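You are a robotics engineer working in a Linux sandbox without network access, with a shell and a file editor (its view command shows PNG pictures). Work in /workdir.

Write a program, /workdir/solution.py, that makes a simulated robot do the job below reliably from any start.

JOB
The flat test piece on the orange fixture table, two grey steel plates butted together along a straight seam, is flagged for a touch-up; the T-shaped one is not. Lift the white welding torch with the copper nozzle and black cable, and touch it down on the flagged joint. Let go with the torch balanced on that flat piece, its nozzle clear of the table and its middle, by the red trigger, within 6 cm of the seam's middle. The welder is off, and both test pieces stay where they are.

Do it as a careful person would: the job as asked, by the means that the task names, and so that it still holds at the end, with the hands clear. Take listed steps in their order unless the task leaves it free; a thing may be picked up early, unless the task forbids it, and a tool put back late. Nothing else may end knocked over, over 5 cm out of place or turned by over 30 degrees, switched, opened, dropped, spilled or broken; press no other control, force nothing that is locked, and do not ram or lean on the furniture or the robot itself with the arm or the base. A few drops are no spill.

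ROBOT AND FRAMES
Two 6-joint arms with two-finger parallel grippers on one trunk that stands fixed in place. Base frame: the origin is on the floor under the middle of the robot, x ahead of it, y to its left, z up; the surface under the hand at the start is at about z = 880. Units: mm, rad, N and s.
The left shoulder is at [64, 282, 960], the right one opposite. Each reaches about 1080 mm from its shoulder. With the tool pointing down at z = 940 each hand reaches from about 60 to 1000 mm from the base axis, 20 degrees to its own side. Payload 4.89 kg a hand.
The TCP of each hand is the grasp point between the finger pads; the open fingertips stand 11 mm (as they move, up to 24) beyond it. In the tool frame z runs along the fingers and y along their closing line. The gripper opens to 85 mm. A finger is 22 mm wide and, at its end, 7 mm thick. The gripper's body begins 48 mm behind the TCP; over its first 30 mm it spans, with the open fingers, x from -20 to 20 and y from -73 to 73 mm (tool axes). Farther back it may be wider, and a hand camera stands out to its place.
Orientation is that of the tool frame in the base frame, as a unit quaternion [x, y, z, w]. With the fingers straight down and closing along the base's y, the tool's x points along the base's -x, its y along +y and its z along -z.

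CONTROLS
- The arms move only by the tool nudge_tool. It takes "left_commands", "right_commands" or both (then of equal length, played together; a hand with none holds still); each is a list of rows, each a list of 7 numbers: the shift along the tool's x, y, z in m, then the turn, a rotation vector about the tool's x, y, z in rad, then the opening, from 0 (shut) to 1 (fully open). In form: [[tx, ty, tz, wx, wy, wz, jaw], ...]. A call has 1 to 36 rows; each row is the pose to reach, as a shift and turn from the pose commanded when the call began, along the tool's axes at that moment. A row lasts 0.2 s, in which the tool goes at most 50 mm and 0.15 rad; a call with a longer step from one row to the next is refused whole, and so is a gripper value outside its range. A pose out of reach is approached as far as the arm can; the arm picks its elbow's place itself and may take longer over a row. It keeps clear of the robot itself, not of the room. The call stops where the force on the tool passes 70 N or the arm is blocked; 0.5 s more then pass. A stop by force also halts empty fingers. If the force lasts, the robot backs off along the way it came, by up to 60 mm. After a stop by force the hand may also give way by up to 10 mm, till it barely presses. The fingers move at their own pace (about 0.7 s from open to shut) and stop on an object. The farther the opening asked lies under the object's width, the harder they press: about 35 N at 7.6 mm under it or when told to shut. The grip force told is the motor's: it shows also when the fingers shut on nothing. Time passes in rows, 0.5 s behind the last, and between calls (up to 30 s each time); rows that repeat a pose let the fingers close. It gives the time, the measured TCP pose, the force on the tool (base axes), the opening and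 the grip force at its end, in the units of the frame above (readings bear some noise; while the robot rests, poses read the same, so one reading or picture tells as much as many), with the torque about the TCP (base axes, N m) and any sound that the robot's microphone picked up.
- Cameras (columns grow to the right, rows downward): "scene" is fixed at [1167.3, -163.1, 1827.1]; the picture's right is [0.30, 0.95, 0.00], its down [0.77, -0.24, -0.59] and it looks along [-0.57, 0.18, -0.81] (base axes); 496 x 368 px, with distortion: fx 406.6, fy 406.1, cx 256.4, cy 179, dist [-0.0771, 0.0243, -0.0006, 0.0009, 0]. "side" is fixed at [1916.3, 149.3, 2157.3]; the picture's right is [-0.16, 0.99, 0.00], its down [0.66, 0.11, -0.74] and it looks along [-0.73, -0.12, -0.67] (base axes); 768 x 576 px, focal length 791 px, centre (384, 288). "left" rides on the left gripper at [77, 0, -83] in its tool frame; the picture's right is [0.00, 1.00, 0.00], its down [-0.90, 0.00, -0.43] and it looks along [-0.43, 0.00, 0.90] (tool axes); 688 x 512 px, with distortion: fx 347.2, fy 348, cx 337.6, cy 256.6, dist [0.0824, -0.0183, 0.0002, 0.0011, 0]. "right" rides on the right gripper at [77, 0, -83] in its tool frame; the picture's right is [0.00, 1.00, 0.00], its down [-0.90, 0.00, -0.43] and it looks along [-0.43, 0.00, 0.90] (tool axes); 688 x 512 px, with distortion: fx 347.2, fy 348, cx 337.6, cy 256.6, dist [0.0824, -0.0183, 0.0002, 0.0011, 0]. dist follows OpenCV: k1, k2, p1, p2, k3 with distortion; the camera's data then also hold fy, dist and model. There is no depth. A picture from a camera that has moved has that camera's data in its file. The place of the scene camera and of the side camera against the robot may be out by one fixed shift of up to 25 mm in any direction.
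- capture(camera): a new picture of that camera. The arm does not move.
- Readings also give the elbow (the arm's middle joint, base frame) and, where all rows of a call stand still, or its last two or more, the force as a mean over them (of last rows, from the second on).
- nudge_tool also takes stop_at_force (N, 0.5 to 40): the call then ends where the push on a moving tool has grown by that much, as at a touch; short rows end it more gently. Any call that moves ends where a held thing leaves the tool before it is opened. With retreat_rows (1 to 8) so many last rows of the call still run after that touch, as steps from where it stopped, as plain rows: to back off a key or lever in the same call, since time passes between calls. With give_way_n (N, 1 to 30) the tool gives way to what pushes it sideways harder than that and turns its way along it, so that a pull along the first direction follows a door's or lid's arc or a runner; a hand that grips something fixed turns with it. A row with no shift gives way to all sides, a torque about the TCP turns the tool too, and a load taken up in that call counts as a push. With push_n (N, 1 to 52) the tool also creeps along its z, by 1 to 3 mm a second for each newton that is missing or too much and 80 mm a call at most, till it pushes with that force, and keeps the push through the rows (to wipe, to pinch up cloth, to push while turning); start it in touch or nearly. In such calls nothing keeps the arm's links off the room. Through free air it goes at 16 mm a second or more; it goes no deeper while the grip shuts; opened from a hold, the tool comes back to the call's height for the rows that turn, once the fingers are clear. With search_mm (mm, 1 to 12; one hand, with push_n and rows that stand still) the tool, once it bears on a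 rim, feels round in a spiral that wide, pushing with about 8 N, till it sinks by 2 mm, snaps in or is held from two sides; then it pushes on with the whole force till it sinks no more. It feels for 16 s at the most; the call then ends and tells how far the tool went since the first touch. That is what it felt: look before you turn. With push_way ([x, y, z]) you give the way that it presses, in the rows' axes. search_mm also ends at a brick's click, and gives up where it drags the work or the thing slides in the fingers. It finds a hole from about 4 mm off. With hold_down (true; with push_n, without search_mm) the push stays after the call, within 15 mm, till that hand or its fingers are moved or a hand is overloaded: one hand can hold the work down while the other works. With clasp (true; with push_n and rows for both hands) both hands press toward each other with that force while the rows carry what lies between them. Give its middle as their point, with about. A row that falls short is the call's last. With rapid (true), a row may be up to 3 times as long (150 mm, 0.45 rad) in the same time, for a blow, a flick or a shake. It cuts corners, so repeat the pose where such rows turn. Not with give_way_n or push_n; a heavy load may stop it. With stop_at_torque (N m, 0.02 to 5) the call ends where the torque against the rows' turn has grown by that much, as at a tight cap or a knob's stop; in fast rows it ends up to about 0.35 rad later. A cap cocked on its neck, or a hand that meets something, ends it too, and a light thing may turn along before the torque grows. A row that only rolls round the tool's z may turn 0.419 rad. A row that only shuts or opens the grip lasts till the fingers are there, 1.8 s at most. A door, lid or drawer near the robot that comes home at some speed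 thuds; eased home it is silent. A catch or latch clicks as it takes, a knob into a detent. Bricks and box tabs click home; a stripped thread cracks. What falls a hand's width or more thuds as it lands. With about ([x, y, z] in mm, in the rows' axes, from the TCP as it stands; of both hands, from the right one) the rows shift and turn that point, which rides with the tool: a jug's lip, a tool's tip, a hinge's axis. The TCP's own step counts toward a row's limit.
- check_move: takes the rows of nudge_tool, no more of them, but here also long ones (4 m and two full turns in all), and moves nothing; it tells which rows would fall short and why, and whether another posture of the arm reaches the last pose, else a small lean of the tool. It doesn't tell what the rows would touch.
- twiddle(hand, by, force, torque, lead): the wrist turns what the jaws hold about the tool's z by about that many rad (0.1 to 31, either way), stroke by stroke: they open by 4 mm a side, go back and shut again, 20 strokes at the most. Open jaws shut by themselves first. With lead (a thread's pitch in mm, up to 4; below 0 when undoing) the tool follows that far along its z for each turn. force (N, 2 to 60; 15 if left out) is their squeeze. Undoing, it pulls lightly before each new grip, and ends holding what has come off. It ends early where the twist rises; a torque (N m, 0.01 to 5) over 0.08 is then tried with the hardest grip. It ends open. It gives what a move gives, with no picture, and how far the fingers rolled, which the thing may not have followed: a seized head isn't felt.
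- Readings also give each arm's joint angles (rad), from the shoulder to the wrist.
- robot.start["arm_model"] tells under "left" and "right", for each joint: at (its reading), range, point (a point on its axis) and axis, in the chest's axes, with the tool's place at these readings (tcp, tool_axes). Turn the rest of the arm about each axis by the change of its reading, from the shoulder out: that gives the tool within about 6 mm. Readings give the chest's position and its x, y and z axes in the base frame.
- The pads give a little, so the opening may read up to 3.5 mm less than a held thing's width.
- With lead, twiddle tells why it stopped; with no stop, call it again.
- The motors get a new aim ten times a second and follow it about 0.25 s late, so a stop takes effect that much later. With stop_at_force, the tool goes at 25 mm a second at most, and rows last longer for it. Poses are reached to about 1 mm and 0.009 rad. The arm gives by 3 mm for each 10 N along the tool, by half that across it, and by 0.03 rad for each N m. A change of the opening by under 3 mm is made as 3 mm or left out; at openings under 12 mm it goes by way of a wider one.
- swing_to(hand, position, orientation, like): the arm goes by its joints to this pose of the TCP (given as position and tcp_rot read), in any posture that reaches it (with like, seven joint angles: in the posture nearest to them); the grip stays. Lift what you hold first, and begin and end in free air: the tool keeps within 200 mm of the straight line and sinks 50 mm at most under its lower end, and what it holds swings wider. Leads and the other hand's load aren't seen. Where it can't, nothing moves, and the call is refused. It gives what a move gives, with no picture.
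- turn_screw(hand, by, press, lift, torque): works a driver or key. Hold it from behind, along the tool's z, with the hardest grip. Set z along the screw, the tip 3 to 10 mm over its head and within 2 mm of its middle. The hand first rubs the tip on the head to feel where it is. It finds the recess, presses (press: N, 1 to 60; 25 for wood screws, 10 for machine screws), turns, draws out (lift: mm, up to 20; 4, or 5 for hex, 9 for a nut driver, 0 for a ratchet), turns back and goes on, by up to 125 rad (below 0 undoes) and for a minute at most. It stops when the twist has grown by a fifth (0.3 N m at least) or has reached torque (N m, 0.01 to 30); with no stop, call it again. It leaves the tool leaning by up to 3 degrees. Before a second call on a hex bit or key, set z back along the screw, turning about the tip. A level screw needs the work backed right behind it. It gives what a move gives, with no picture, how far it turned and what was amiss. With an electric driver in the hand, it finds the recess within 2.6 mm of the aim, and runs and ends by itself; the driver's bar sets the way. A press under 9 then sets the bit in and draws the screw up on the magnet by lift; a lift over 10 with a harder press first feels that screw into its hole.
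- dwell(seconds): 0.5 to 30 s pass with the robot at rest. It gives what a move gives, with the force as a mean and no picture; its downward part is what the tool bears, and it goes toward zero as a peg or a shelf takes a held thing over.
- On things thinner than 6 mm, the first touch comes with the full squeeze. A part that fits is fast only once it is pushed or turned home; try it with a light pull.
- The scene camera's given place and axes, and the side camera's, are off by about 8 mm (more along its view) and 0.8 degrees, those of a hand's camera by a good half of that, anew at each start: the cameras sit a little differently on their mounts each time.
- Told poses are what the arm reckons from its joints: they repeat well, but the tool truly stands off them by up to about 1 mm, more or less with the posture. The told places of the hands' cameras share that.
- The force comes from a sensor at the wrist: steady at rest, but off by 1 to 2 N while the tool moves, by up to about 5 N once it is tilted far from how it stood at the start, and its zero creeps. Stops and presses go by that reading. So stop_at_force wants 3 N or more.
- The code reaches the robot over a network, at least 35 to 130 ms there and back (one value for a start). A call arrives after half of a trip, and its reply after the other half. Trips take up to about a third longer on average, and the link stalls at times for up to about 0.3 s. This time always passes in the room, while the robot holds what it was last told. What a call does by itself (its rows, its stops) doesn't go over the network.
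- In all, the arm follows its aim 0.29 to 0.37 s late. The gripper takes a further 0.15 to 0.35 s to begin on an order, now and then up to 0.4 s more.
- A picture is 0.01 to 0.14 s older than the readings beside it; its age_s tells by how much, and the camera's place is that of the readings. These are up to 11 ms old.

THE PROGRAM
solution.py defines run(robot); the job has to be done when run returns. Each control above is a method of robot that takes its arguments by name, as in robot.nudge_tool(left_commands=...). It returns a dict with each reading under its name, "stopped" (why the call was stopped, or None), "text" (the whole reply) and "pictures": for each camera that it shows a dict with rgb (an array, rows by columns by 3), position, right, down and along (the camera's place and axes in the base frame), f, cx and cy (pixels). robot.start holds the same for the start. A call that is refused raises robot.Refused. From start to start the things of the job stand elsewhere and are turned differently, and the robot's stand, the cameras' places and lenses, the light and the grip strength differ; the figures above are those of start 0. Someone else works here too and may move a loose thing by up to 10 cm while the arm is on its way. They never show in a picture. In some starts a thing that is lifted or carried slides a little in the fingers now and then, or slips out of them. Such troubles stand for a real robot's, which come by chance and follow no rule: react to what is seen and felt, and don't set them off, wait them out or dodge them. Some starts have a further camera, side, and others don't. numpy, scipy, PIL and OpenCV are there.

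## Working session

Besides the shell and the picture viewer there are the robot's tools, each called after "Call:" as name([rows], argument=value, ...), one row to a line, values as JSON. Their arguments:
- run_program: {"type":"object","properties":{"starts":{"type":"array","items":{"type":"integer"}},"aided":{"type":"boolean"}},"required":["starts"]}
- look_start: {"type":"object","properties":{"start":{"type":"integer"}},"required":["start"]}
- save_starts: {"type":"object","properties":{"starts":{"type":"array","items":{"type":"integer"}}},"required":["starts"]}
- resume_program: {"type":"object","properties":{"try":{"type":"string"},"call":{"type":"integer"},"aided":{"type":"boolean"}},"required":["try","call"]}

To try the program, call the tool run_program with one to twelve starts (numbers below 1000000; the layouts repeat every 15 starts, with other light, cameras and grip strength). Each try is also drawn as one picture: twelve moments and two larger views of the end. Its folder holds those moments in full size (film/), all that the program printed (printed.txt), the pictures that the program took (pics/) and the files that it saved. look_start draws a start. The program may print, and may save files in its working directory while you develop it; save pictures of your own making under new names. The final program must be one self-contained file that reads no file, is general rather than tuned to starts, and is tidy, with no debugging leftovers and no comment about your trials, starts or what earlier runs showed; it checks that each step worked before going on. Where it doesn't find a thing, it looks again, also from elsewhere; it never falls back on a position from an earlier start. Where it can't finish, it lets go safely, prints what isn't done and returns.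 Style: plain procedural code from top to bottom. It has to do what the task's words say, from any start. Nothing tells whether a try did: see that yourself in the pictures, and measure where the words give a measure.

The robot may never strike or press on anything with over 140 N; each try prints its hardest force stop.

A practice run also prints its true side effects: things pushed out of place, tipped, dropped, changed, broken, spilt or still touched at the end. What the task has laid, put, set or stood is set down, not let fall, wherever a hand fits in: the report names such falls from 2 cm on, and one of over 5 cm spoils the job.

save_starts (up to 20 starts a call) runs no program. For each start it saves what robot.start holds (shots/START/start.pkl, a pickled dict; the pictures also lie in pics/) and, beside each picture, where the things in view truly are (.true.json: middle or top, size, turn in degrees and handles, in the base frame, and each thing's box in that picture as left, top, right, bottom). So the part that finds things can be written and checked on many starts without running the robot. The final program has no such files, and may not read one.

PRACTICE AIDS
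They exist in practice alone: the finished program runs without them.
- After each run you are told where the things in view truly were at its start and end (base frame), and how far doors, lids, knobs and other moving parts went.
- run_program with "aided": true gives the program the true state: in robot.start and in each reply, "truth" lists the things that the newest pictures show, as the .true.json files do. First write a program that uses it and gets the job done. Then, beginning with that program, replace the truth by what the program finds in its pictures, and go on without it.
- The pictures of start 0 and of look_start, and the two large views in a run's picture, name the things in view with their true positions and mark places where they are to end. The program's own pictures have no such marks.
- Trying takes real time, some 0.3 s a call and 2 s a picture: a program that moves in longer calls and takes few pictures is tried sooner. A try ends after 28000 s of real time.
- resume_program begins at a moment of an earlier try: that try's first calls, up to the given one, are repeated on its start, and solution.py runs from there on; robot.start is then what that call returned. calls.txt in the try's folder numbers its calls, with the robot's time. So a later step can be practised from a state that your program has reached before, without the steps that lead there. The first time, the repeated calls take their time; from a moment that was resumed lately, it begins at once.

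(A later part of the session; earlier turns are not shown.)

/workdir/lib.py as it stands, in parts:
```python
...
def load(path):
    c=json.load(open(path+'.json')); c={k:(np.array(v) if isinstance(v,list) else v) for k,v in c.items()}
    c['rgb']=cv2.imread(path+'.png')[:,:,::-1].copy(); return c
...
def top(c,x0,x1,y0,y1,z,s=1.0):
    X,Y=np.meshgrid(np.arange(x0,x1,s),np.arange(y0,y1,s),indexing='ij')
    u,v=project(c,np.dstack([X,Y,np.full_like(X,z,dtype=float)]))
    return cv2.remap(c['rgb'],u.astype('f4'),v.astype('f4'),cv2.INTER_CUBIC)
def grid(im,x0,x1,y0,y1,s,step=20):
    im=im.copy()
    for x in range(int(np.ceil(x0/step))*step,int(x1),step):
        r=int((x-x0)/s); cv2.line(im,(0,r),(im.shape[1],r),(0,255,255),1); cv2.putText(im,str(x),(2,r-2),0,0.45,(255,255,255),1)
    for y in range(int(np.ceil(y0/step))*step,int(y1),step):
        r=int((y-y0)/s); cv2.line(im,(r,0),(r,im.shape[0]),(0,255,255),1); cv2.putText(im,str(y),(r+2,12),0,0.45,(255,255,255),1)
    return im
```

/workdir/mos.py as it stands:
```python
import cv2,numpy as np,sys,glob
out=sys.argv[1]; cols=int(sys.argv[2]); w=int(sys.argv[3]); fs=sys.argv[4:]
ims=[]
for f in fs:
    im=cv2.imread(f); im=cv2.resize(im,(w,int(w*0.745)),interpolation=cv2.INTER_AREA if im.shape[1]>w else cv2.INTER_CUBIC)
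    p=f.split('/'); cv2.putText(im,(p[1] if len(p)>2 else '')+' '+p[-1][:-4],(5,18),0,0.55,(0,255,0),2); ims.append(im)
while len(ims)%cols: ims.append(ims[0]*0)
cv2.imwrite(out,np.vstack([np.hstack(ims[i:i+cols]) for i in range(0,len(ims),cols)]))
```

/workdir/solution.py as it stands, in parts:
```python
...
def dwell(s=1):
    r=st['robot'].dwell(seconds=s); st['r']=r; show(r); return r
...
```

View /workdir/pics/b.png

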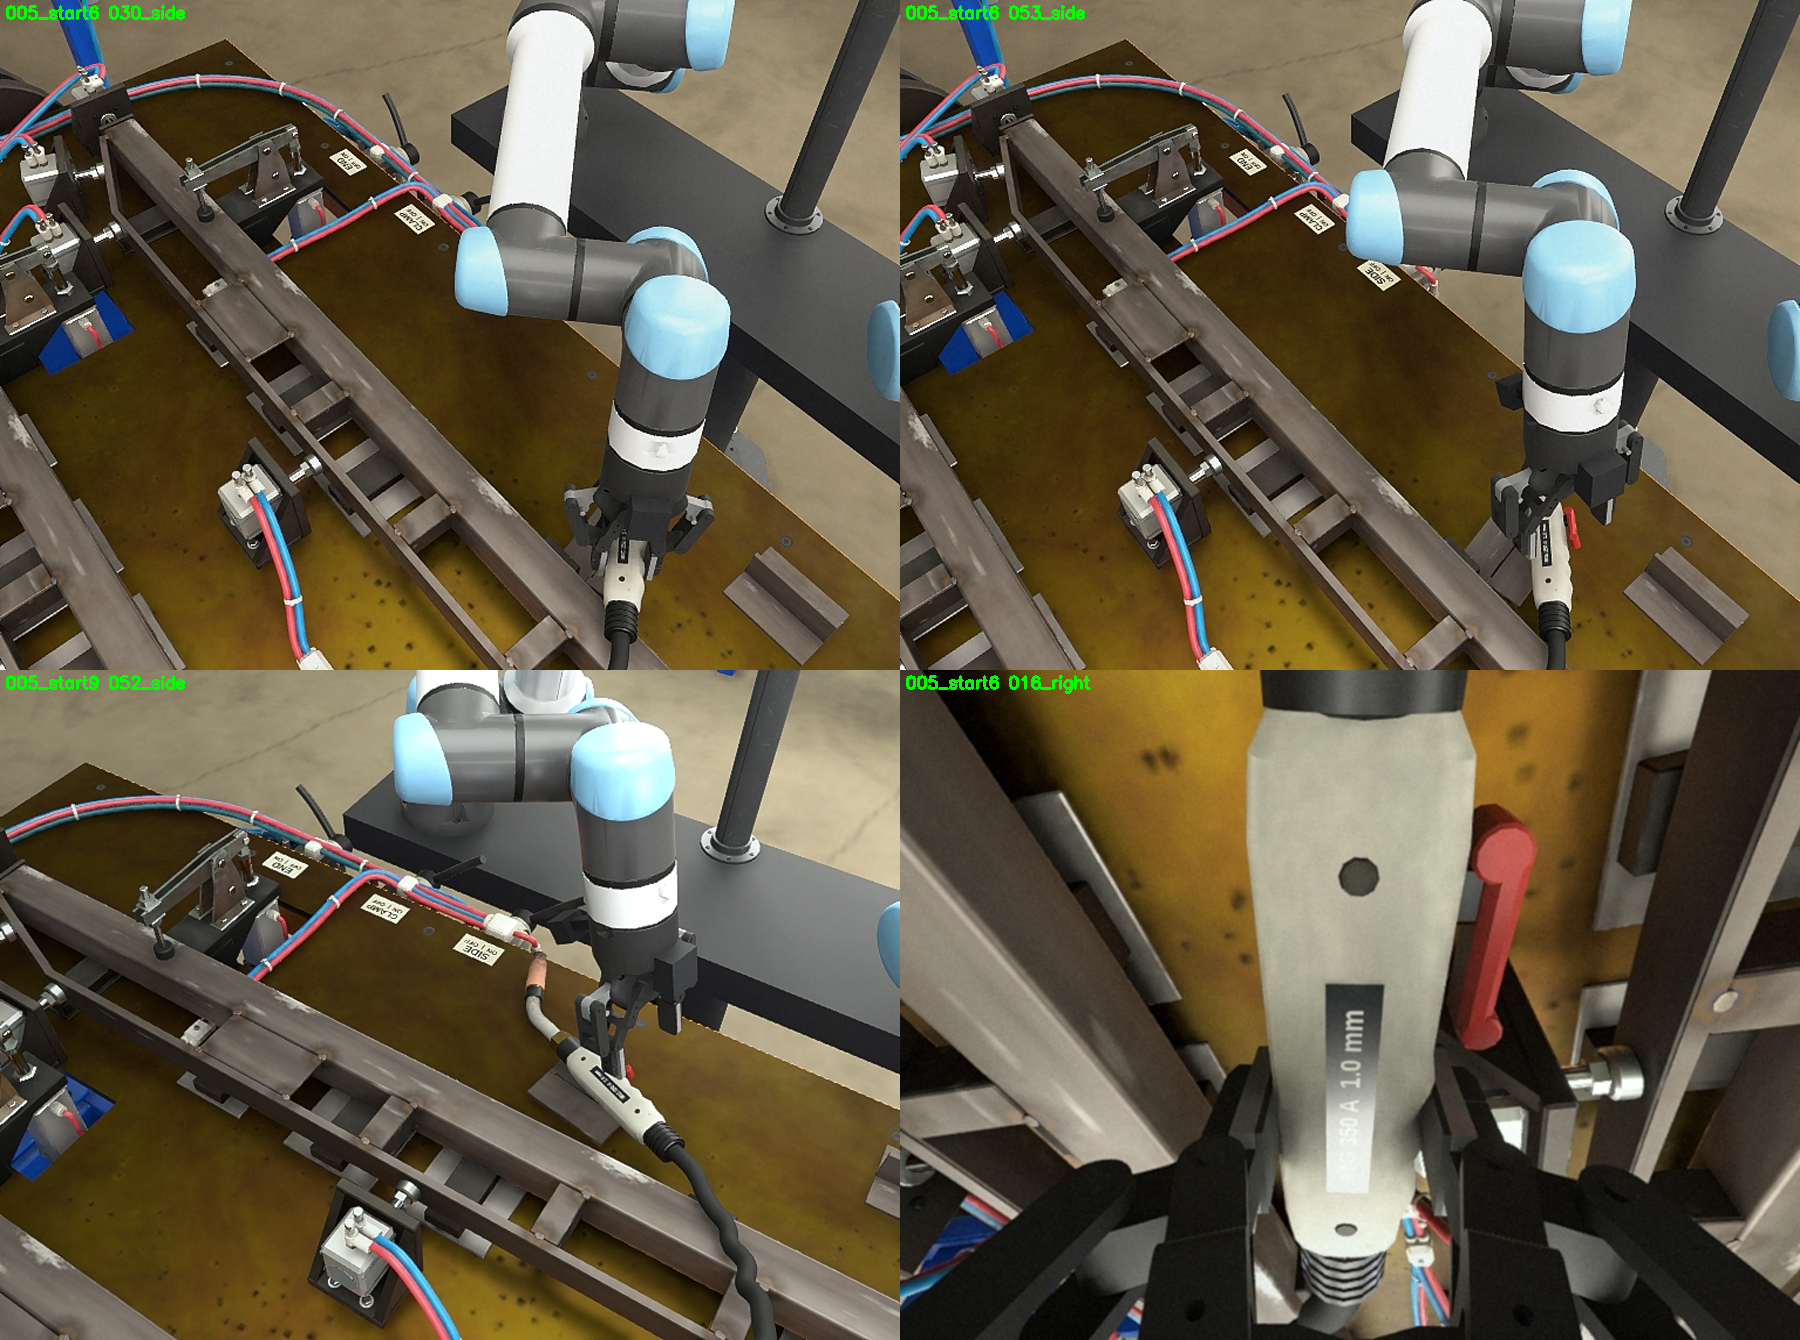

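```bash
cd /workdir; which gcc cc g++ clang; python3 -c "
from lib import *
import pickle
out=[]
for s,dx,dy,z in [(0,0,0,960),(12,50,-50,960),(3,0,-100,960)]:
    c=pickle.load(open(f'shots/{s}/start.pkl','rb'))['pictures']['side']
    c['position']=c['position']-[dx,dy,0]
    b=(250,1650,-150,750)
    im=top(c,*b,z,1.4); im=cv2.addWeighted(im,0.6,grid(im,*b,1.4,100),0.4,0); out.append(im)
cv2.imwrite('pics/a.png',np.hstack(out)[:,:,::-1])
"
```

```text
which: no gcc in (/usr/local/sbin:/usr/local/bin:/usr/sbin:/usr/bin:/sbin:/bin)
which: no cc in (/usr/local/sbin:/usr/local/bin:/usr/sbin:/usr/bin:/sbin:/bin)
which: no g++ in (/usr/local/sbin:/usr/local/bin:/usr/sbin:/usr/bin:/sbin:/bin)
which: no clang in (/usr/local/sbin:/usr/local/bin:/usr/sbin:/usr/bin:/sbin:/bin)
```

View /workdir/pics/a.png

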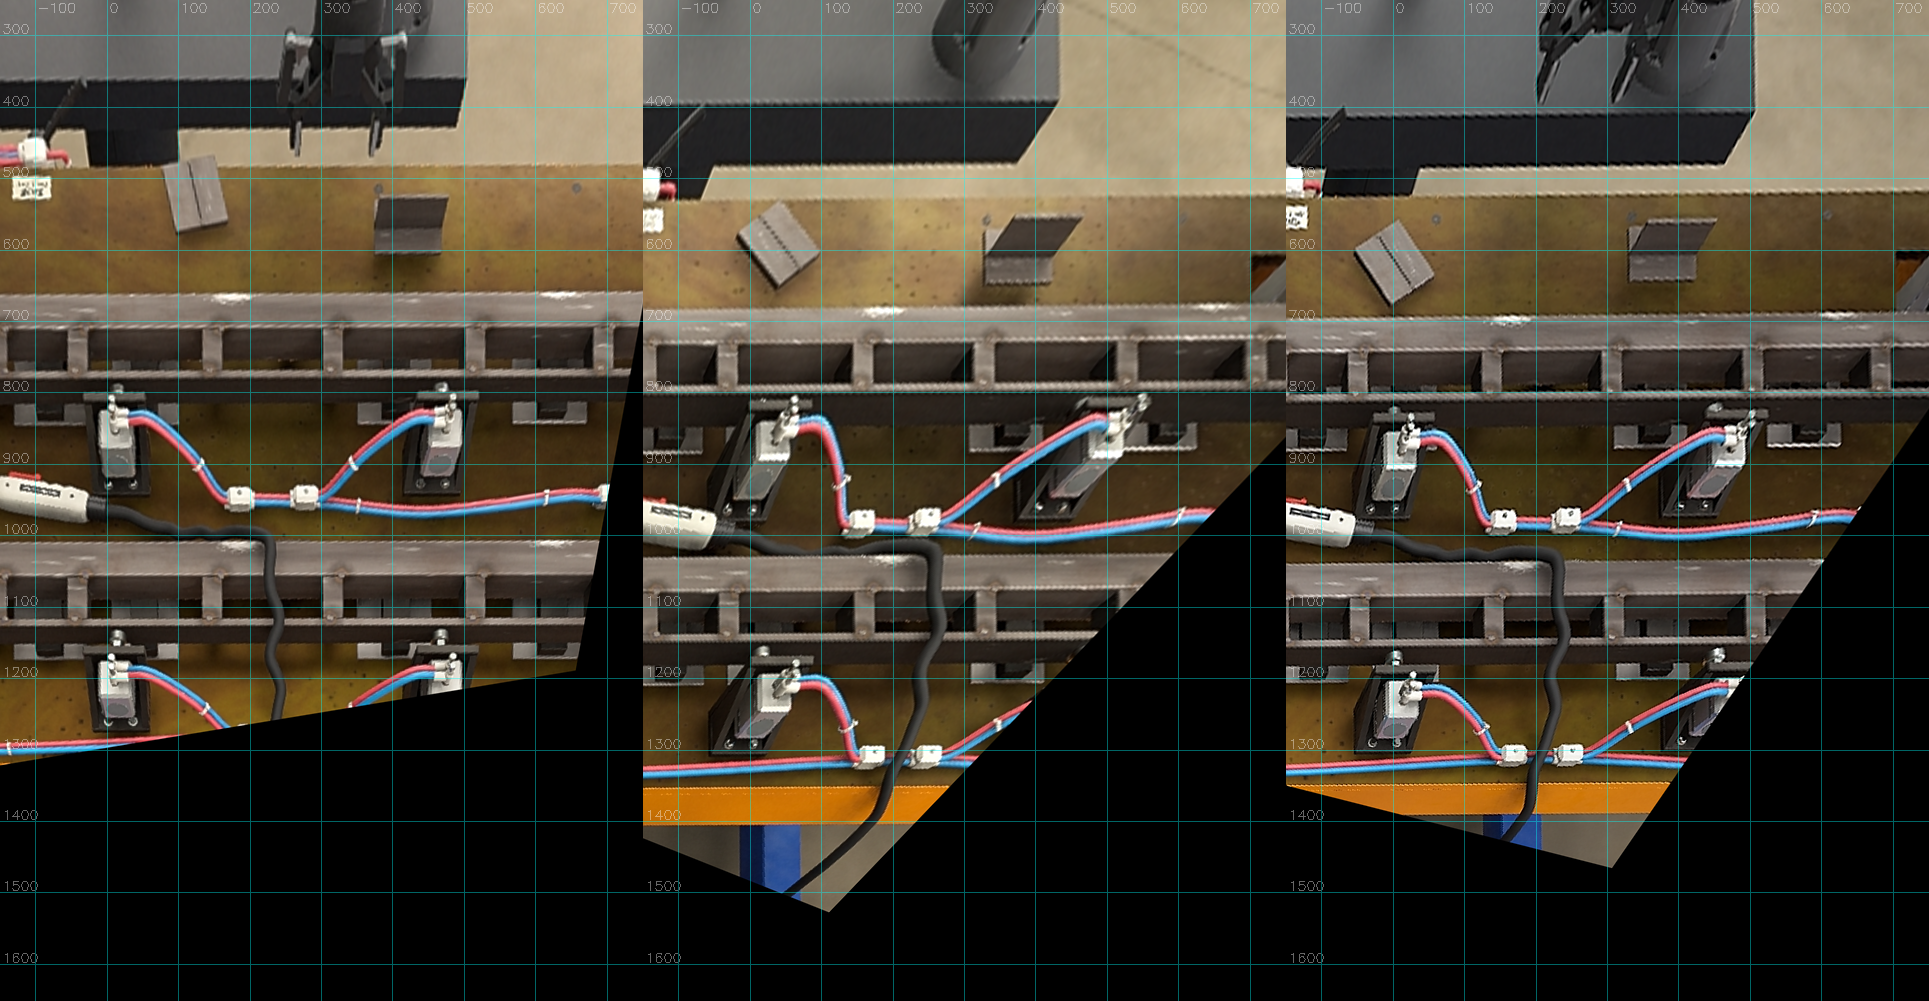

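```bash
cd /workdir; cat > head.py <<'E'
import numpy as np, pickle, cv2
from scipy.spatial.transform import Rotation as Rot
LOG=open('log.txt','w')
def log(*a): print(*a,file=LOG,flush=True)
def ax(yaw): return np.array([np.cos(np.radians(yaw)),np.sin(np.radians(yaw)),0])
def lat(yaw): return np.array([np.sin(np.radians(yaw)),-np.cos(np.radians(yaw)),0])
UP=np.array([0,0,1.])
def grip(yaw,pitch=0,roll=0):
    a=ax(yaw); A=np.c_[-a,-lat(yaw),-UP]
    return Rot.from_rotvec(-a*np.radians(roll)).as_matrix()@A@Rot.from_euler('y',-pitch,degrees=True).as_matrix()
st={'cmd':{},'zero':{}}
def pose(h):
    r = st['r']; return np.array(r[h+'_position']), Rot.from_quat(r[h+'_tcp_rot']).as_matrix()
def begin(robot):
    st['r']=robot.start; st['robot']=robot
    for h in ('left','right'): st['cmd'][h]=pose(h); st['zero'][h]=(np.zeros(3),np.zeros(3))
def tare(h):
    r=st['robot'].dwell(seconds=0.5); st['r']=r; R=pose(h)[1]
    st['zero'][h]=(R.T@np.array(r[h+'_contact_force']),R.T@np.array(r[h+'_moment']))
def wr(h):
    r=st['r']; p,R=pose(h)
    F=np.array(r.get(h+'_mean force',r[h+'_contact_force']))-R@st['zero'][h][0]; M=np.array(r[h+'_moment'])-R@st['zero'][h][1]
    yaw=np.degrees(np.arctan2(-R[0,1],R[1,1]))
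    B=np.array([ax(yaw),lat(yaw),UP])
    f=lambda v,n: ','.join(f'{x:.{n}f}' for x in v)
    return f'{h[0].upper()} {f(p,0)} y{yaw:.0f} w{r[h+"_gripper_width"]:.0f} F {f(B@F,1)} M {f(B@M,2)}'
def path(ways,step=20,turn=0.06,hold=3,tag='',**kw):
    """ways: {hand:([(p,R),...],jaw)}"""
    n=len(next(iter(ways.values()))[0]); rows={h:[] for h in ways}
    cur={h:st['cmd'][h] for h in ways}
    for i in range(n):
        k=1
        for h,(w,j) in ways.items():
            k=max(k,np.linalg.norm(w[i][0]-cur[h][0])/step,Rot.from_matrix(cur[h][1].T@w[i][1]).magnitude()/turn)
        k=int(np.ceil(k-1e-6))
        for h,(w,j) in ways.items():
            p0,R0=st['cmd'][h]; pa,Ra=cur[h]; rv=Rot.from_matrix(Ra.T@w[i][1]).as_rotvec()
            for u in np.arange(1,k+1)/k:
                rows[h].append((pa+(w[i][0]-pa)*u,Ra@Rot.from_rotvec(rv*u).as_matrix(),j))
            cur[h]=(np.array(w[i][0],float),w[i][1])
    for h in ways: rows[h]+=[rows[h][-1]]*hold
    N=len(rows[h])
    for a in range(0,N,36):
        cmds={}
        for h in ways:
            p0,R0=st['cmd'][h]
            cmds[h+'_commands']=[[float(v) for v in [*(R0.T@(p-p0)/1000),*Rot.from_matrix(R0.T@R).as_rotvec(),j]] for p,R,j in rows[h][a:a+36]]
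        r=st['r']=st['robot'].nudge_tool(**cmds,**kw)
        for h in ways: st['cmd'][h]=pose(h) if r['stopped'] else rows[h][a:a+36][-1][:2]
        if r['stopped']: break
    if tag or r['stopped']: log(f'{tag:7s} t{r["time_s"]:.0f}',' | '.join(wr(h) for h in (('right','left') if st.get('both') else ways)),(r['stopped'] or '')[:70])
    return r
def go(h,p,R,jaw,**kw): return path({h:([(np.array(p,float),R)],jaw)},**kw)
def truth(c='right',quiet=False):
    r=st['robot'].capture(camera=c); T={t['name']:t for t in r.get('truth',[])}
    st['pic']=r['pictures'][c]
    if 'welding torch' in T and not quiet:
        t=T['welding torch']; n=T.get('welding torch nozzle',{}); g=T.get('welding torch trigger',{}); b=T.get('butt joint test piece')
        f=lambda v: v and ','.join(f'{x:.0f}' for x in v)
        log('      TRUE mid',f(t['centre']),'yaw',t['yaw']+130,'H',f(t['handles'][0]),'noz',f(n.get('centre')),f(n.get('foot_top_z')),'trigz',g and g['axis'][2],g.get('now'),'dist',b and round(float(np.linalg.norm(np.array(t['centre'])-b['centre']-[0,0,7]))))
    return T
def project(c,P):
    d=np.asarray(P,float)-c['position']
    z=d@c['along']; x=d@c['right']/z; y=d@c['down']/z
    k1,k2,p1,p2,k3=c.get('dist',np.zeros(5))
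    r2=x*x+y*y; g=1+r2*(k1+r2*(k2+r2*k3))
    u=x*g+2*p1*x*y+p2*(r2+2*x*x); v=y*g+p1*(r2+2*y*y)+2*p2*x*y
    ok=(z>0)&(r2<2.2)
    return np.where(ok,u*c['f']+c['cx'],-1),np.where(ok,v*c.get('fy',c['f'])+c['cy'],-1)
def stage1(robot):
    begin(robot)
    T={t['name']:t for t in robot.start['truth']}
    h=np.array(T['welding torch']['handles'][0]); pc=np.array(T['butt joint test piece']['centre'])
    off=h-[913,-85,896]
    P=15 if h[0]<940 else 25
    path({'left':([(np.array([600,560,1200.]),grip(0))],1),'right':([(np.array([700,-150,1120.]),grip(80,P))],1)},step=45,turn=.14,hold=0)
    go('right',h+[-20,0,100],grip(80,P),.8,step=45,hold=0)
    go('right',h+[0,0,50],grip(80,P),.8,step=45,hold=0)
    go('right',h+[0,0,9],grip(80,P),.8); tare('right'); tare('left')
    go('right',h+[0,0,9],grip(80,P),0,hold=5,tag='shut')
    go('right',h+[0,0,60],grip(80,P),0,tag='lift')
    go('right',h+[-20,0,135],grip(72,P),0,tag='lift')
    for p,y in [((840,-60,1035),55),((740,0,1035),40),((600,90,1030),30),((450,170,1010),28),((450,170,965),28)]:
        go('right',off+p,grip(y,P),0,tag='carry')
    return off,pc,P
E
cat head.py > solution.py; cat >> solution.py <<'E'
def run(robot):
    off,pc,P=stage1(robot)
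    truth('scene'); truth('right')
    for y in (370,260):
        go('left',off+[790,y,1120],grip(0),1,step=45,hold=1); truth('left')
E
```

```text
(no output)
```

Call:
run_program(starts=[6], aided=true)

```text
start 6: the program ran to its end; ended at 36 s after 20 calls; force stops 0; side effects: torch is still touched; picture: runs/006_start6/film.png
truly, at the start (base frame, mm): welding torch middle [869.0, -214.0, 896.0], turned -50.0 degrees; butt joint test piece middle [590.0, 234.0, 884.0], turned -169.0 degrees; toggle clamp arm middle [630.0, -435.0, 1013.0], turned to -0.1 degrees (shut -3.0, open 78.0); clamp piston rod middle [540.0, -435.0, 968.0], slid to -0.1 (shut -4.0, open 50.0); steel beam workpiece middle [722.0, 215.0, 925.0], turned -90.0 degrees; T-joint test piece middle [495.0, 390.0, 902.0], turned -90.0 degrees; side pusher valve lever middle [309.0, -151.0, 848.0], turned to 50.0 degrees (shut -50.0, open 50.0); clamp valve lever middle [309.0, -306.0, 848.0], turned to 50.0 degrees (shut -50.0, open 50.0); side pusher pad middle [807.0, -35.0, 930.0], slid to 1.0 (shut -22.0, open 3.0); side pusher pad middle [807.0, 425.0, 930.0], slid to 1.0 (shut -22.0, open 3.0); welding torch nozzle middle [834.0, -353.0, 896.0], turned -50.0 degrees
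truly, at the end (base frame, mm): welding torch middle [366.0, 109.0, 949.0], turned -103.0 degrees; butt joint test piece middle [590.0, 234.0, 884.0], turned -169.0 degrees; welding torch trigger middle [403.0, 122.0, 953.0], slid to -0.0 (shut 0.0, open 4.0); steel beam workpiece middle [722.0, 215.0, 925.0], turned -90.0 degrees; welding torch nozzle middle [233.0, 56.0, 931.0], turned -103.0 degrees; T-joint test piece middle [495.0, 390.0, 902.0], turned -90.0 degrees; side pusher pad middle [807.0, 425.0, 930.0], slid to 1.0 (shut -22.0, open 3.0); side pusher pad middle [807.0, -35.0, 930.0], slid to 1.0 (shut -22.0, open 3.0); steel beam workpiece middle [1072.0, 215.0, 925.0], turned -90.0 degrees; side pusher valve lever middle [309.0, -151.0, 848.0], turned to 50.0 degrees (shut -50.0, open 50.0)
truly, parts that move: toggle clamp arm turns from -3 (shut) to 78 (open) degrees: -0.1 at the start, -0.1 to -0.1 on the way, -0.1 at the end; clamp piston rod slides from -4 (shut) to 50 (open) mm: -0.1 at the start, -0.1 to -0.1 on the way, -0.1 at the end; side pusher valve lever turns from -50 (shut) to 50 (open) degrees: 50 at the start, 50 to 50 on the way, 50 at the end; clamp valve lever turns from -50 (shut) to 50 (open) degrees: 50 at the start, 50 to 50 on the way, 50 at the end; side pusher pad slides from -22 (shut) to 3 (open) mm: 1 at the start, 1 to 1 on the way, 1 at the end; welding torch trigger slides from 0 (shut) to 4 (open) mm: -0 at the start, -0 to -0 on the way, -0 at the end; toggle clamp arm turns from -3 (shut) to 78 (open) degrees: -0.1 at the start, -0.1 to -0.1 on the way, -0.1 at the end; toggle clamp arm turns from -3 (shut) to 78 (open) degrees: -0.1 at the start, -0.1 to -0.1 on the way, -0.1 at the end
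```

```bash
cd /workdir; d=$(ls -d runs/* | tail -1); cat $d/log.txt; tail -2 $d/calls.txt; python3 mos.py pics/b.png 2 800 $(ls $d/pics/*.png | tail -4)
```

```text
shut    t13 R 913,-135,906 y80 w37 F -0.0,-0.4,0.1 M 0.02,0.05,0.09 
lift    t15 R 914,-135,956 y80 w37 F 0.2,1.3,-12.5 M 0.20,0.01,-0.35 
lift    t17 R 893,-136,1030 y73 w37 F 0.5,0.6,-13.4 M 0.29,-0.21,-0.12 
carry   t20 R 840,-111,1034 y55 w37 F 0.7,0.2,-13.2 M 0.24,-0.28,0.11 
carry   t22 R 741,-49,1035 y40 w37 F 2.9,1.3,-13.2 M 0.18,-0.30,-0.08 
carry   t26 R 604,39,1030 y28 w37 F 11.2,5.6,-13.8 M 0.17,-0.21,-0.73 
carry   t29 R 454,120,1011 y27 w37 F 8.1,3.9,-12.2 M 0.25,0.14,-0.42 
carry   t31 R 453,120,966 y27 w36 F 7.8,3.3,-11.9 M 0.18,0.06,-0.38 
      TRUE mid 366,109,949 yaw 27.0 H 455,120,955 noz 233,56,931 917,945 trigz -0.17 -0.0 dist 263
      TRUE mid 366,109,949 yaw 27.0 H 455,120,955 noz 233,56,931 917,945 trigz -0.17 -0.0 dist 263
      TRUE mid 366,109,949 yaw 27.0 H 455,120,955 noz 233,56,931 917,945 trigz -0.17 -0.0 dist 263
      TRUE mid 366,109,949 yaw 27.0 H 455,120,955 noz 233,56,931 917,945 trigz -0.17 -0.0 dist 263
19 36.2 s nudge_tool
20 36.3 s capture
```

View /workdir/pics/b.png

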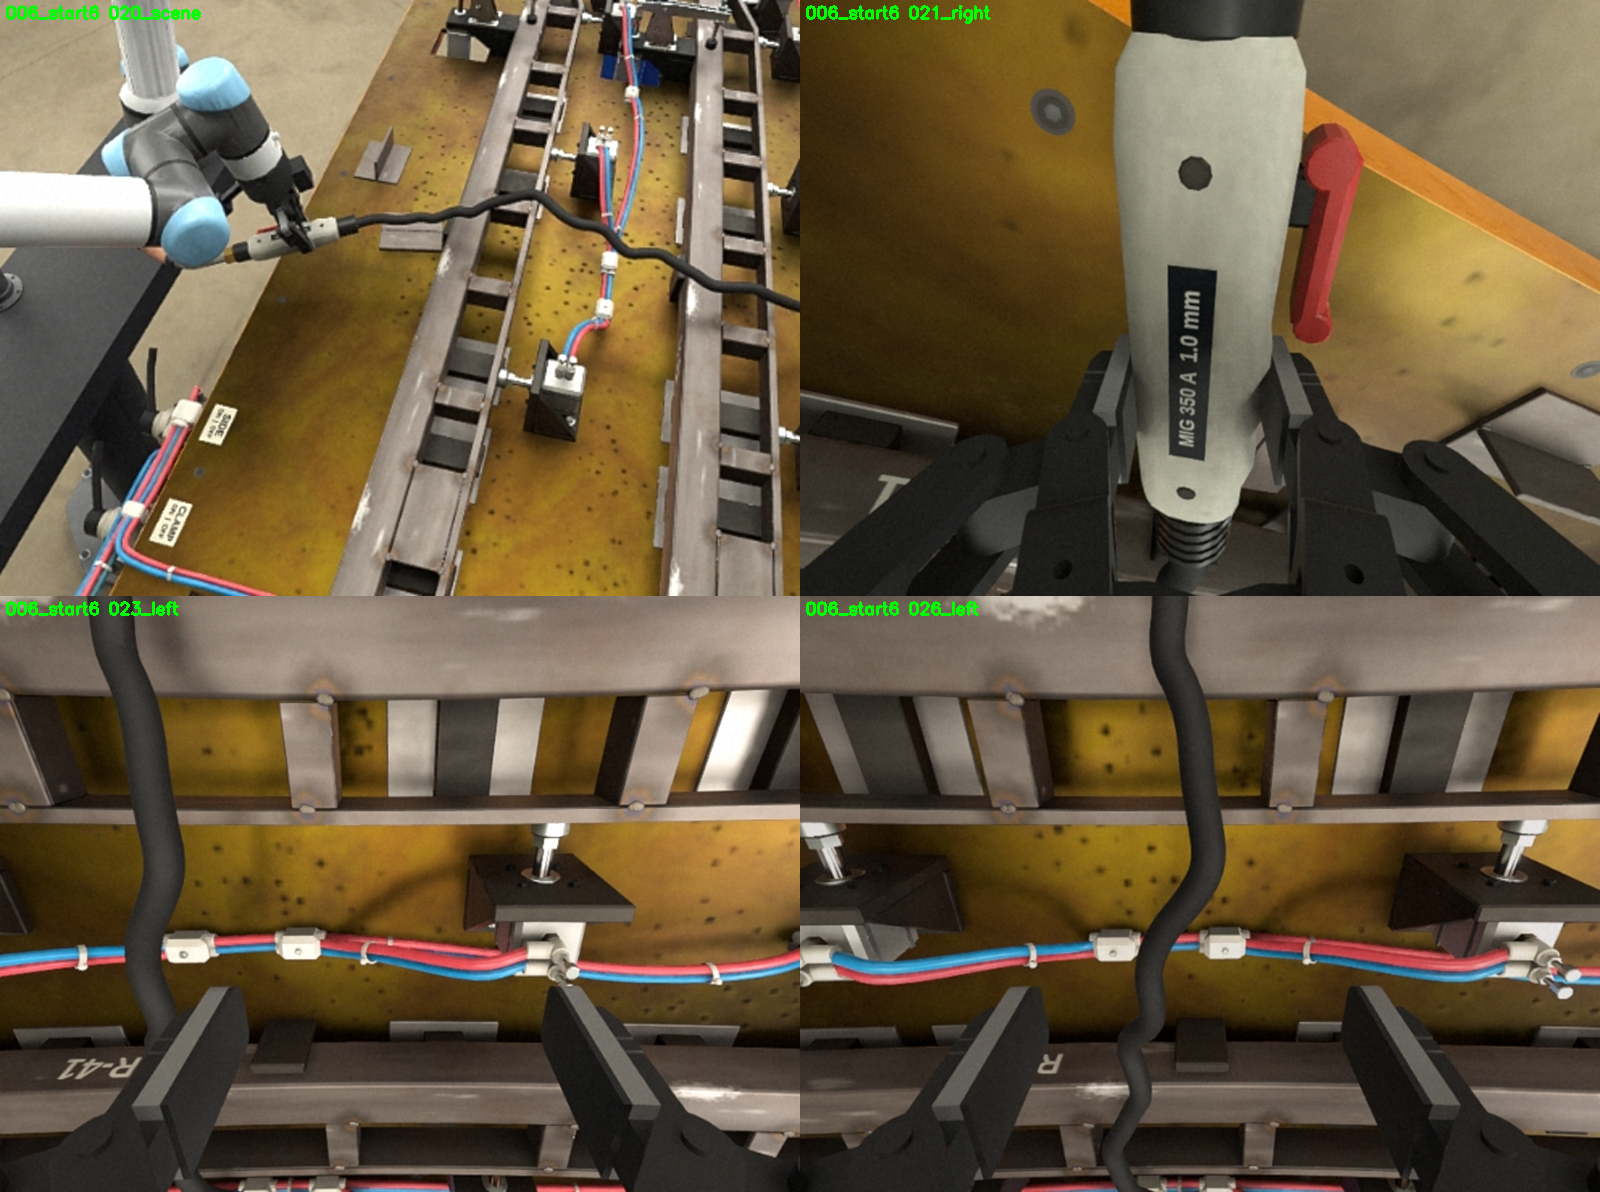

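```bash
cd /workdir; cat >> head.py <<'E'
def flat(c,X,Y,z):
    u,v=project(c,np.dstack([X,Y,np.zeros(X.shape)+z]))
    im=cv2.remap(c['rgb'],u.astype('f4'),v.astype('f4'),cv2.INTER_LINEAR)
    h,w=c['rgb'].shape[:2]
    return im,(u>=0)&(u<w-1)&(v>=0)&(v<h-1)
def trace(pics,xs,ys,zs):
    X,Y=np.meshgrid(xs,ys,indexing='ij'); vol=[]
    for z in zs:
        tot=0
        for c in pics:
            im,ok=flat(c,X,Y,z); im=im.astype('f4')
            v=np.log(im.max(2)+12); sat=(im.max(2)-im.min(2))/(im.max(2)+12)
            v=v+1.5*sat
            inner=cv2.blur(v,(7,1)); side=cv2.blur(v,(3,1))
            e=np.minimum(np.roll(side,7,1),np.roll(side,-7,1))-inner
            tot=tot+np.clip(e,-0.1,0.6)*ok+0.5*np.clip(0.15-cv2.blur(sat,(7,1)),-0.3,0)*ok
        vol.append(tot)
    vol=np.stack(vol,2)
    from scipy.ndimage import maximum_filter
    acc=[vol[0]]
    for i in range(1,len(xs)): acc.append(vol[i]+np.maximum(maximum_filter(acc[-1],(5,1)),maximum_filter(acc[-1],(5,3))-0.15))
    j,k=np.unravel_index(acc[-1].argmax(),acc[-1].shape); out=[]
    for i in range(len(xs)-1,-1,-1):
        out.append((xs[i],ys[j],zs[k],vol[i,j,k]))
        if i:
            j0,k0=max(j-2,0),max(k-1,0); a=acc[i-1][j0:j+3,k0:k+2]-0.15*(np.arange(k0,min(k+2,len(zs)))!=k)
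            dj,dk=np.unravel_index(a.argmax(),a.shape); j,k=j0+dj,k0+dk
    return np.array(out[::-1])
E
python3 -c "
from head import *
from lib import load
P=[load('runs/006_start6/pics/'+n) for n in ('023_left','026_left')]
t=trace(P,np.arange(680,940,4.),np.arange(50,450,2.),np.arange(930,1020,3.))
print(t[::3].round(2).tolist())
"
```

```text
[[680.0, 204.0, 996.0, 1.14], [692.0, 202.0, 996.0, 1.2], [704.0, 206.0, 1005.0, 1.2], [716.0, 210.0, 1008.0, 1.2], [728.0, 210.0, 1011.0, 1.2], [740.0, 210.0, 1011.0, 1.2], [752.0, 212.0, 1011.0, 1.2], [764.0, 212.0, 1014.0, 1.2], [776.0, 214.0, 1017.0, 1.15], [788.0, 212.0, 1017.0, 1.14], [800.0, 206.0, 1017.0, 1.14], [812.0, 200.0, 1017.0, 1.2], [824.0, 190.0, 1017.0, 1.19], [836.0, 184.0, 1017.0, 1.2], [848.0, 184.0, 1017.0, 1.2], [860.0, 184.0, 1017.0, 1.2], [872.0, 184.0, 1014.0, 1.2], [884.0, 186.0, 1011.0, 0.96], [896.0, 178.0, 1005.0, 0.83], [908.0, 172.0, 1011.0, 0.97], [920.0, 168.0, 1005.0, 0.86], [932.0, 164.0, 996.0, 0.85]]
```

```bash
cd /workdir; sed -i 's/np.clip(e,-0.1,0.6)/np.tanh(e)/' head.py; python3 -c "
from head import *
from lib import load
P=[load('runs/006_start6/pics/'+n) for n in ('023_left','026_left')]
t=trace(P,np.arange(680,1000,4.),np.arange(50,450,2.),np.arange(930,1060,3.))
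print(t[::3].round(2).tolist())
"
```

```text
[[680.0, 202.0, 993.0, 1.28], [692.0, 200.0, 993.0, 1.36], [704.0, 204.0, 999.0, 1.51], [716.0, 208.0, 999.0, 1.66], [728.0, 210.0, 1002.0, 1.72], [740.0, 212.0, 1011.0, 1.62], [752.0, 212.0, 1014.0, 1.63], [764.0, 216.0, 1023.0, 1.77], [776.0, 216.0, 1023.0, 1.84], [788.0, 214.0, 1023.0, 1.78], [800.0, 208.0, 1023.0, 1.74], [812.0, 200.0, 1023.0, 1.71], [824.0, 194.0, 1023.0, 1.62], [836.0, 188.0, 1020.0, 1.8], [848.0, 186.0, 1017.0, 1.61], [860.0, 184.0, 1014.0, 1.59], [872.0, 184.0, 1014.0, 1.44], [884.0, 186.0, 1008.0, 0.74], [896.0, 178.0, 1005.0, 0.78], [908.0, 166.0, 1008.0, 0.05], [920.0, 168.0, 1005.0, 0.81], [932.0, 166.0, 1005.0, 0.24], [944.0, 178.0, 1008.0, 0.18], [956.0, 174.0, 1008.0, 0.72], [968.0, 170.0, 1008.0, 0.79], [980.0, 166.0, 1002.0, 0.78], [992.0, 162.0, 996.0, 0.81]]
```

```bash
cd /workdir; cat >> head.py <<'E'
def both(Ha,Ya,Ga,La,Hb,Yb,Gb,Lb,P,n=6,**kw):
    """G in torch frame (s,t,z)"""
    R=[];L=[]
    for u in np.arange(1,n+1)/n:
        H=Ha+(Hb-Ha)*u; Y=Ya+(Yb-Ya)*u; G=Ga+(Gb-Ga)*u
        R.append((H,grip(Y,P))); L.append((H+G[0]*ax(Y)+G[1]*lat(Y)+G[2]*UP,grip(La+(Lb-La)*u)))
    return path({'right':(R,0),'left':(L,0)},**kw)
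E
cat head.py > solution.py; cat >> solution.py <<'E'
def run(robot):
    begin(robot); st['both']=1; P=15
    pc=np.array([590,234,884.])
    H=np.array([450,120,965.]); Y=28
    st['cmd']['right']=(H,grip(Y,P))
    G=np.array([855,185,1023.])
    go('left',G+[0,0,70],grip(-10),.7); go('left',G,grip(-10),.7); tare('left'); truth('left',1)
    go('left',G,grip(-10),0,hold=5,tag='grip')
    Gr=np.array([(G-H)@ax(Y),(G-H)@lat(Y),G[2]-H[2]])
    S=[(H,Y,Gr,-10)]
    Yf=87; Hf=pc+50*ax(Yf)-8*lat(Yf); Gf=np.array([343,114,64.])
    def to(H,Y,G,L,n,tag,**kw):
        both(*S[-1],H,Y,G,L,P,n=n,tag=tag,**kw); S.append((H,Y,G,L))
    to(H+[0,0,25],Y,Gr,-10,1,'up')
    Ho=Hf+[-70,30,0]; Ho[2]=990
    to((S[-1][0]+Ho)/2,58,(Gr+Gf)/2,-10,3,'half')
    to(Ho,Yf,Gf,-5,3,'over'); truth('scene')
    Hf[2]=980
    to(Hf.copy(),Yf,Gf,-5,1,'back'); truth('scene')
    for z in (945,925,918,914):
        Hf[2]=z; to(Hf.copy(),Yf,Gf,-5,1,'down')
    truth('scene')
    p,R=st['cmd']['left']
    go('left',p,R,.7,hold=5,tag='Lopen'); go('left',p+[0,0,100],R,.7,tag='Lup'); truth('scene'); truth('left',1)
    p,R=st['cmd']['right']
    go('right',p,R,.7,hold=5,tag='Ropen'); truth(); go('right',p+[0,0,120],R,.7,tag='Rup'); truth('scene')
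    robot.dwell(seconds=10); truth('right')
E
```

```text
(no output)
```

Call:
resume_program(try="006_start6", call=19, aided=true)

```text
start 6: the program ran to its end; ended at 86 s after 26 calls; force stops 0; side effects: none; picture: runs/007_start6/film.png
truly, at the start (base frame, mm): welding torch middle [869.0, -214.0, 896.0], turned -50.0 degrees; butt joint test piece middle [590.0, 234.0, 884.0], turned -169.0 degrees; toggle clamp arm middle [630.0, -435.0, 1013.0], turned to -0.1 degrees (shut -3.0, open 78.0); clamp piston rod middle [540.0, -435.0, 968.0], slid to -0.1 (shut -4.0, open 50.0); steel beam workpiece middle [722.0, 215.0, 925.0], turned -90.0 degrees; T-joint test piece middle [495.0, 390.0, 902.0], turned -90.0 degrees; side pusher valve lever middle [309.0, -151.0, 848.0], turned to 50.0 degrees (shut -50.0, open 50.0); clamp valve lever middle [309.0, -306.0, 848.0], turned to 50.0 degrees (shut -50.0, open 50.0); side pusher pad middle [807.0, -35.0, 930.0], slid to 1.0 (shut -22.0, open 3.0); side pusher pad middle [807.0, 425.0, 930.0], slid to 1.0 (shut -22.0, open 3.0); welding torch nozzle middle [834.0, -353.0, 896.0], turned -50.0 degrees
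truly, at the end (base frame, mm): welding torch middle [550.0, 256.0, 902.0], turned -48.0 degrees; butt joint test piece middle [590.0, 234.0, 884.0], turned -169.0 degrees; welding torch trigger middle [560.0, 294.0, 905.0], slid to -0.0 (shut 0.0, open 4.0); steel beam workpiece middle [722.0, 215.0, 925.0], turned -90.0 degrees; T-joint test piece middle [495.0, 390.0, 902.0], turned -90.0 degrees; toggle clamp arm middle [631.0, 795.0, 1013.0], turned to -0.1 degrees (shut -3.0, open 78.0); welding torch nozzle middle [520.0, 115.0, 892.0], turned -48.0 degrees; side pusher pad middle [807.0, 425.0, 930.0], slid to 1.0 (shut -22.0, open 3.0); clamp piston rod middle [890.0, 795.0, 968.0], slid to -0.1 (shut -4.0, open 50.0); clamp piston rod middle [540.0, 795.0, 968.0], slid to -0.1 (shut -4.0, open 50.0); side pusher pad middle [807.0, 870.0, 930.0], slid to 1.0 (shut -22.0, open 3.0); toggle clamp arm middle [981.0, 795.0, 1013.0], turned to -0.1 degrees (shut -3.0, open 78.0); side pusher pad middle [807.0, -35.0, 930.0], slid to 1.0 (shut -22.0, open 3.0); side pusher pad middle [772.0, 1026.0, 930.0], slid to 0.8 (shut -22.0, open 3.0)
truly, parts that move: toggle clamp arm turns from -3 (shut) to 78 (open) degrees: -0.1 at the start, -0.1 to -0.1 on the way, -0.1 at the end; clamp piston rod slides from -4 (shut) to 50 (open) mm: -0.1 at the start, -0.1 to -0.1 on the way, -0.1 at the end; side pusher valve lever turns from -50 (shut) to 50 (open) degrees: 50 at the start, 50 to 50 on the way, 50 at the end; clamp valve lever turns from -50 (shut) to 50 (open) degrees: 50 at the start, 50 to 50 on the way, 50 at the end; side pusher pad slides from -22 (shut) to 3 (open) mm: 1 at the start, 0.8 to 1 on the way, 0.8 at the end; welding torch trigger slides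 from 0 (shut) to 4 (open) mm: -0 at the start, -0 to -0 on the way, -0 at the end; toggle clamp arm turns from -3 (shut) to 78 (open) degrees: -0.1 at the start, -0.1 to -0.1 on the way, -0.1 at the end; toggle clamp arm turns from -3 (shut) to 78 (open) degrees: -0.1 at the start, -0.1 to -0.1 on the way, -0.1 at the end
```

```bash
cd /workdir; d=$(ls -d runs/* | tail -1); cat $d/log.txt; python3 mos.py pics/b.png 3 640 $(ls $d/pics/*.png | tail -9)
```

```text
grip    t45 R 454,120,967 y27 w36 F 10.5,4.4,-11.5 M 0.33,0.07,-0.31 | L 854,185,1024 y-9 w16 F -2.2,1.0,0.1 M -0.04,-0.00,0.64 
up      t46 R 455,120,991 y27 w36 F 12.0,4.6,-11.3 M 0.34,0.08,-0.33 | L 854,186,1048 y-9 w16 F -2.0,1.5,-2.6 M -0.06,-0.02,0.62 
half    t51 R 483,218,991 y58 w36 F 7.3,1.3,-12.1 M -0.04,-0.06,0.18 | L 780,459,1053 y-9 w16 F 4.7,9.8,-0.3 M -0.05,-0.01,0.63 
over    t55 R 513,316,990 y88 w36 F 3.7,-2.0,-12.2 M -0.29,0.05,0.57 | L 648,649,1056 y-4 w16 F 9.2,7.7,0.2 M -0.04,0.14,0.70 
      TRUE mid 482,233,973 yaw 88.0 H 514,316,979 noz 464,91,958 944,971 trigz -0.15 -0.0 dist 136
back    t57 R 583,286,980 y88 w36 F 3.7,-1.9,-12.1 M -0.28,-0.06,0.56 | L 717,620,1046 y-4 w16 F 6.0,5.5,0.9 M -0.11,0.30,0.73 
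      TRUE mid 552,204,963 yaw 88.0 H 585,287,969 noz 535,61,948 935,962 trigz -0.14 -0.0 dist 87
down    t59 R 584,286,946 y88 w36 F 3.4,-1.6,-12.3 M -0.24,0.02,0.59 | L 718,620,1012 y-4 w16 F 5.5,5.2,1.4 M -0.07,0.45,0.74 
down    t61 R 584,286,926 y88 w36 F 3.1,-1.9,-12.2 M -0.26,0.03,0.60 | L 718,620,992 y-4 w16 F 5.7,4.8,1.8 M -0.07,0.44,0.75 
down    t62 R 584,286,922 y88 w36 F 3.8,-2.8,-6.7 M -0.26,-0.20,0.51 | L 717,620,985 y-4 w16 F 6.0,5.2,1.9 M -0.01,0.44,0.74 
down    t64 R 583,287,920 y88 w36 F 5.2,-3.0,-3.5 M -0.26,-0.25,0.50 | L 717,620,981 y-4 w16 F 5.7,5.0,1.4 M -0.03,0.53,0.72 
      TRUE mid 553,204,908 yaw 88.0 H 585,288,909 noz 537,61,902 888,917 trigz -0.13 -0.0 dist 51
Lopen   t67 R 585,285,918 y87 w36 F 3.3,-0.9,-5.2 M -0.30,-0.28,-0.03 | L 718,619,982 y-4 w60 F 3.9,3.1,1.5 M -0.01,0.02,0.04 
Lup     t70 R 589,288,929 y86 w36 F 14.8,7.1,10.9 M -0.06,0.56,-0.63 | L 716,615,1070 y-5 w61 F 2.5,22.4,-17.0 M 0.51,-0.03,0.12 
      TRUE mid 554,208,909 yaw 86.0 H 590,289,917 noz 530,67,891 877,905 trigz -0.14 -0.0 dist 48
Ropen   t72 R 591,292,938 y85 w60 F 6.2,3.3,-0.5 M 0.08,0.20,-0.18 | L 717,619,1075 y-5 w60 F 6.7,10.4,-8.3 M 0.28,-0.12,0.03 
      TRUE mid 551,229,911 yaw 83.0 H 589,309,925 noz 524,89,893 876,910 trigz 0.15 -0.0 dist 44
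Rup     t75 R 580,278,1034 y85 w60 F -0.7,0.6,-1.2 M 0.11,0.14,-0.01 | L 716,622,1079 y-5 w59 F 0.4,0.1,-0.4 M 0.02,-0.03,-0.02 
      TRUE mid 550,256,902 yaw 82.0 H 591,335,909 noz 520,115,892 878,906 trigz 0.07 -0.0 dist 47
      TRUE mid 550,256,902 yaw 82.0 H 591,335,909 noz 520,115,892 878,906 trigz 0.07 -0.0 dist 47
```

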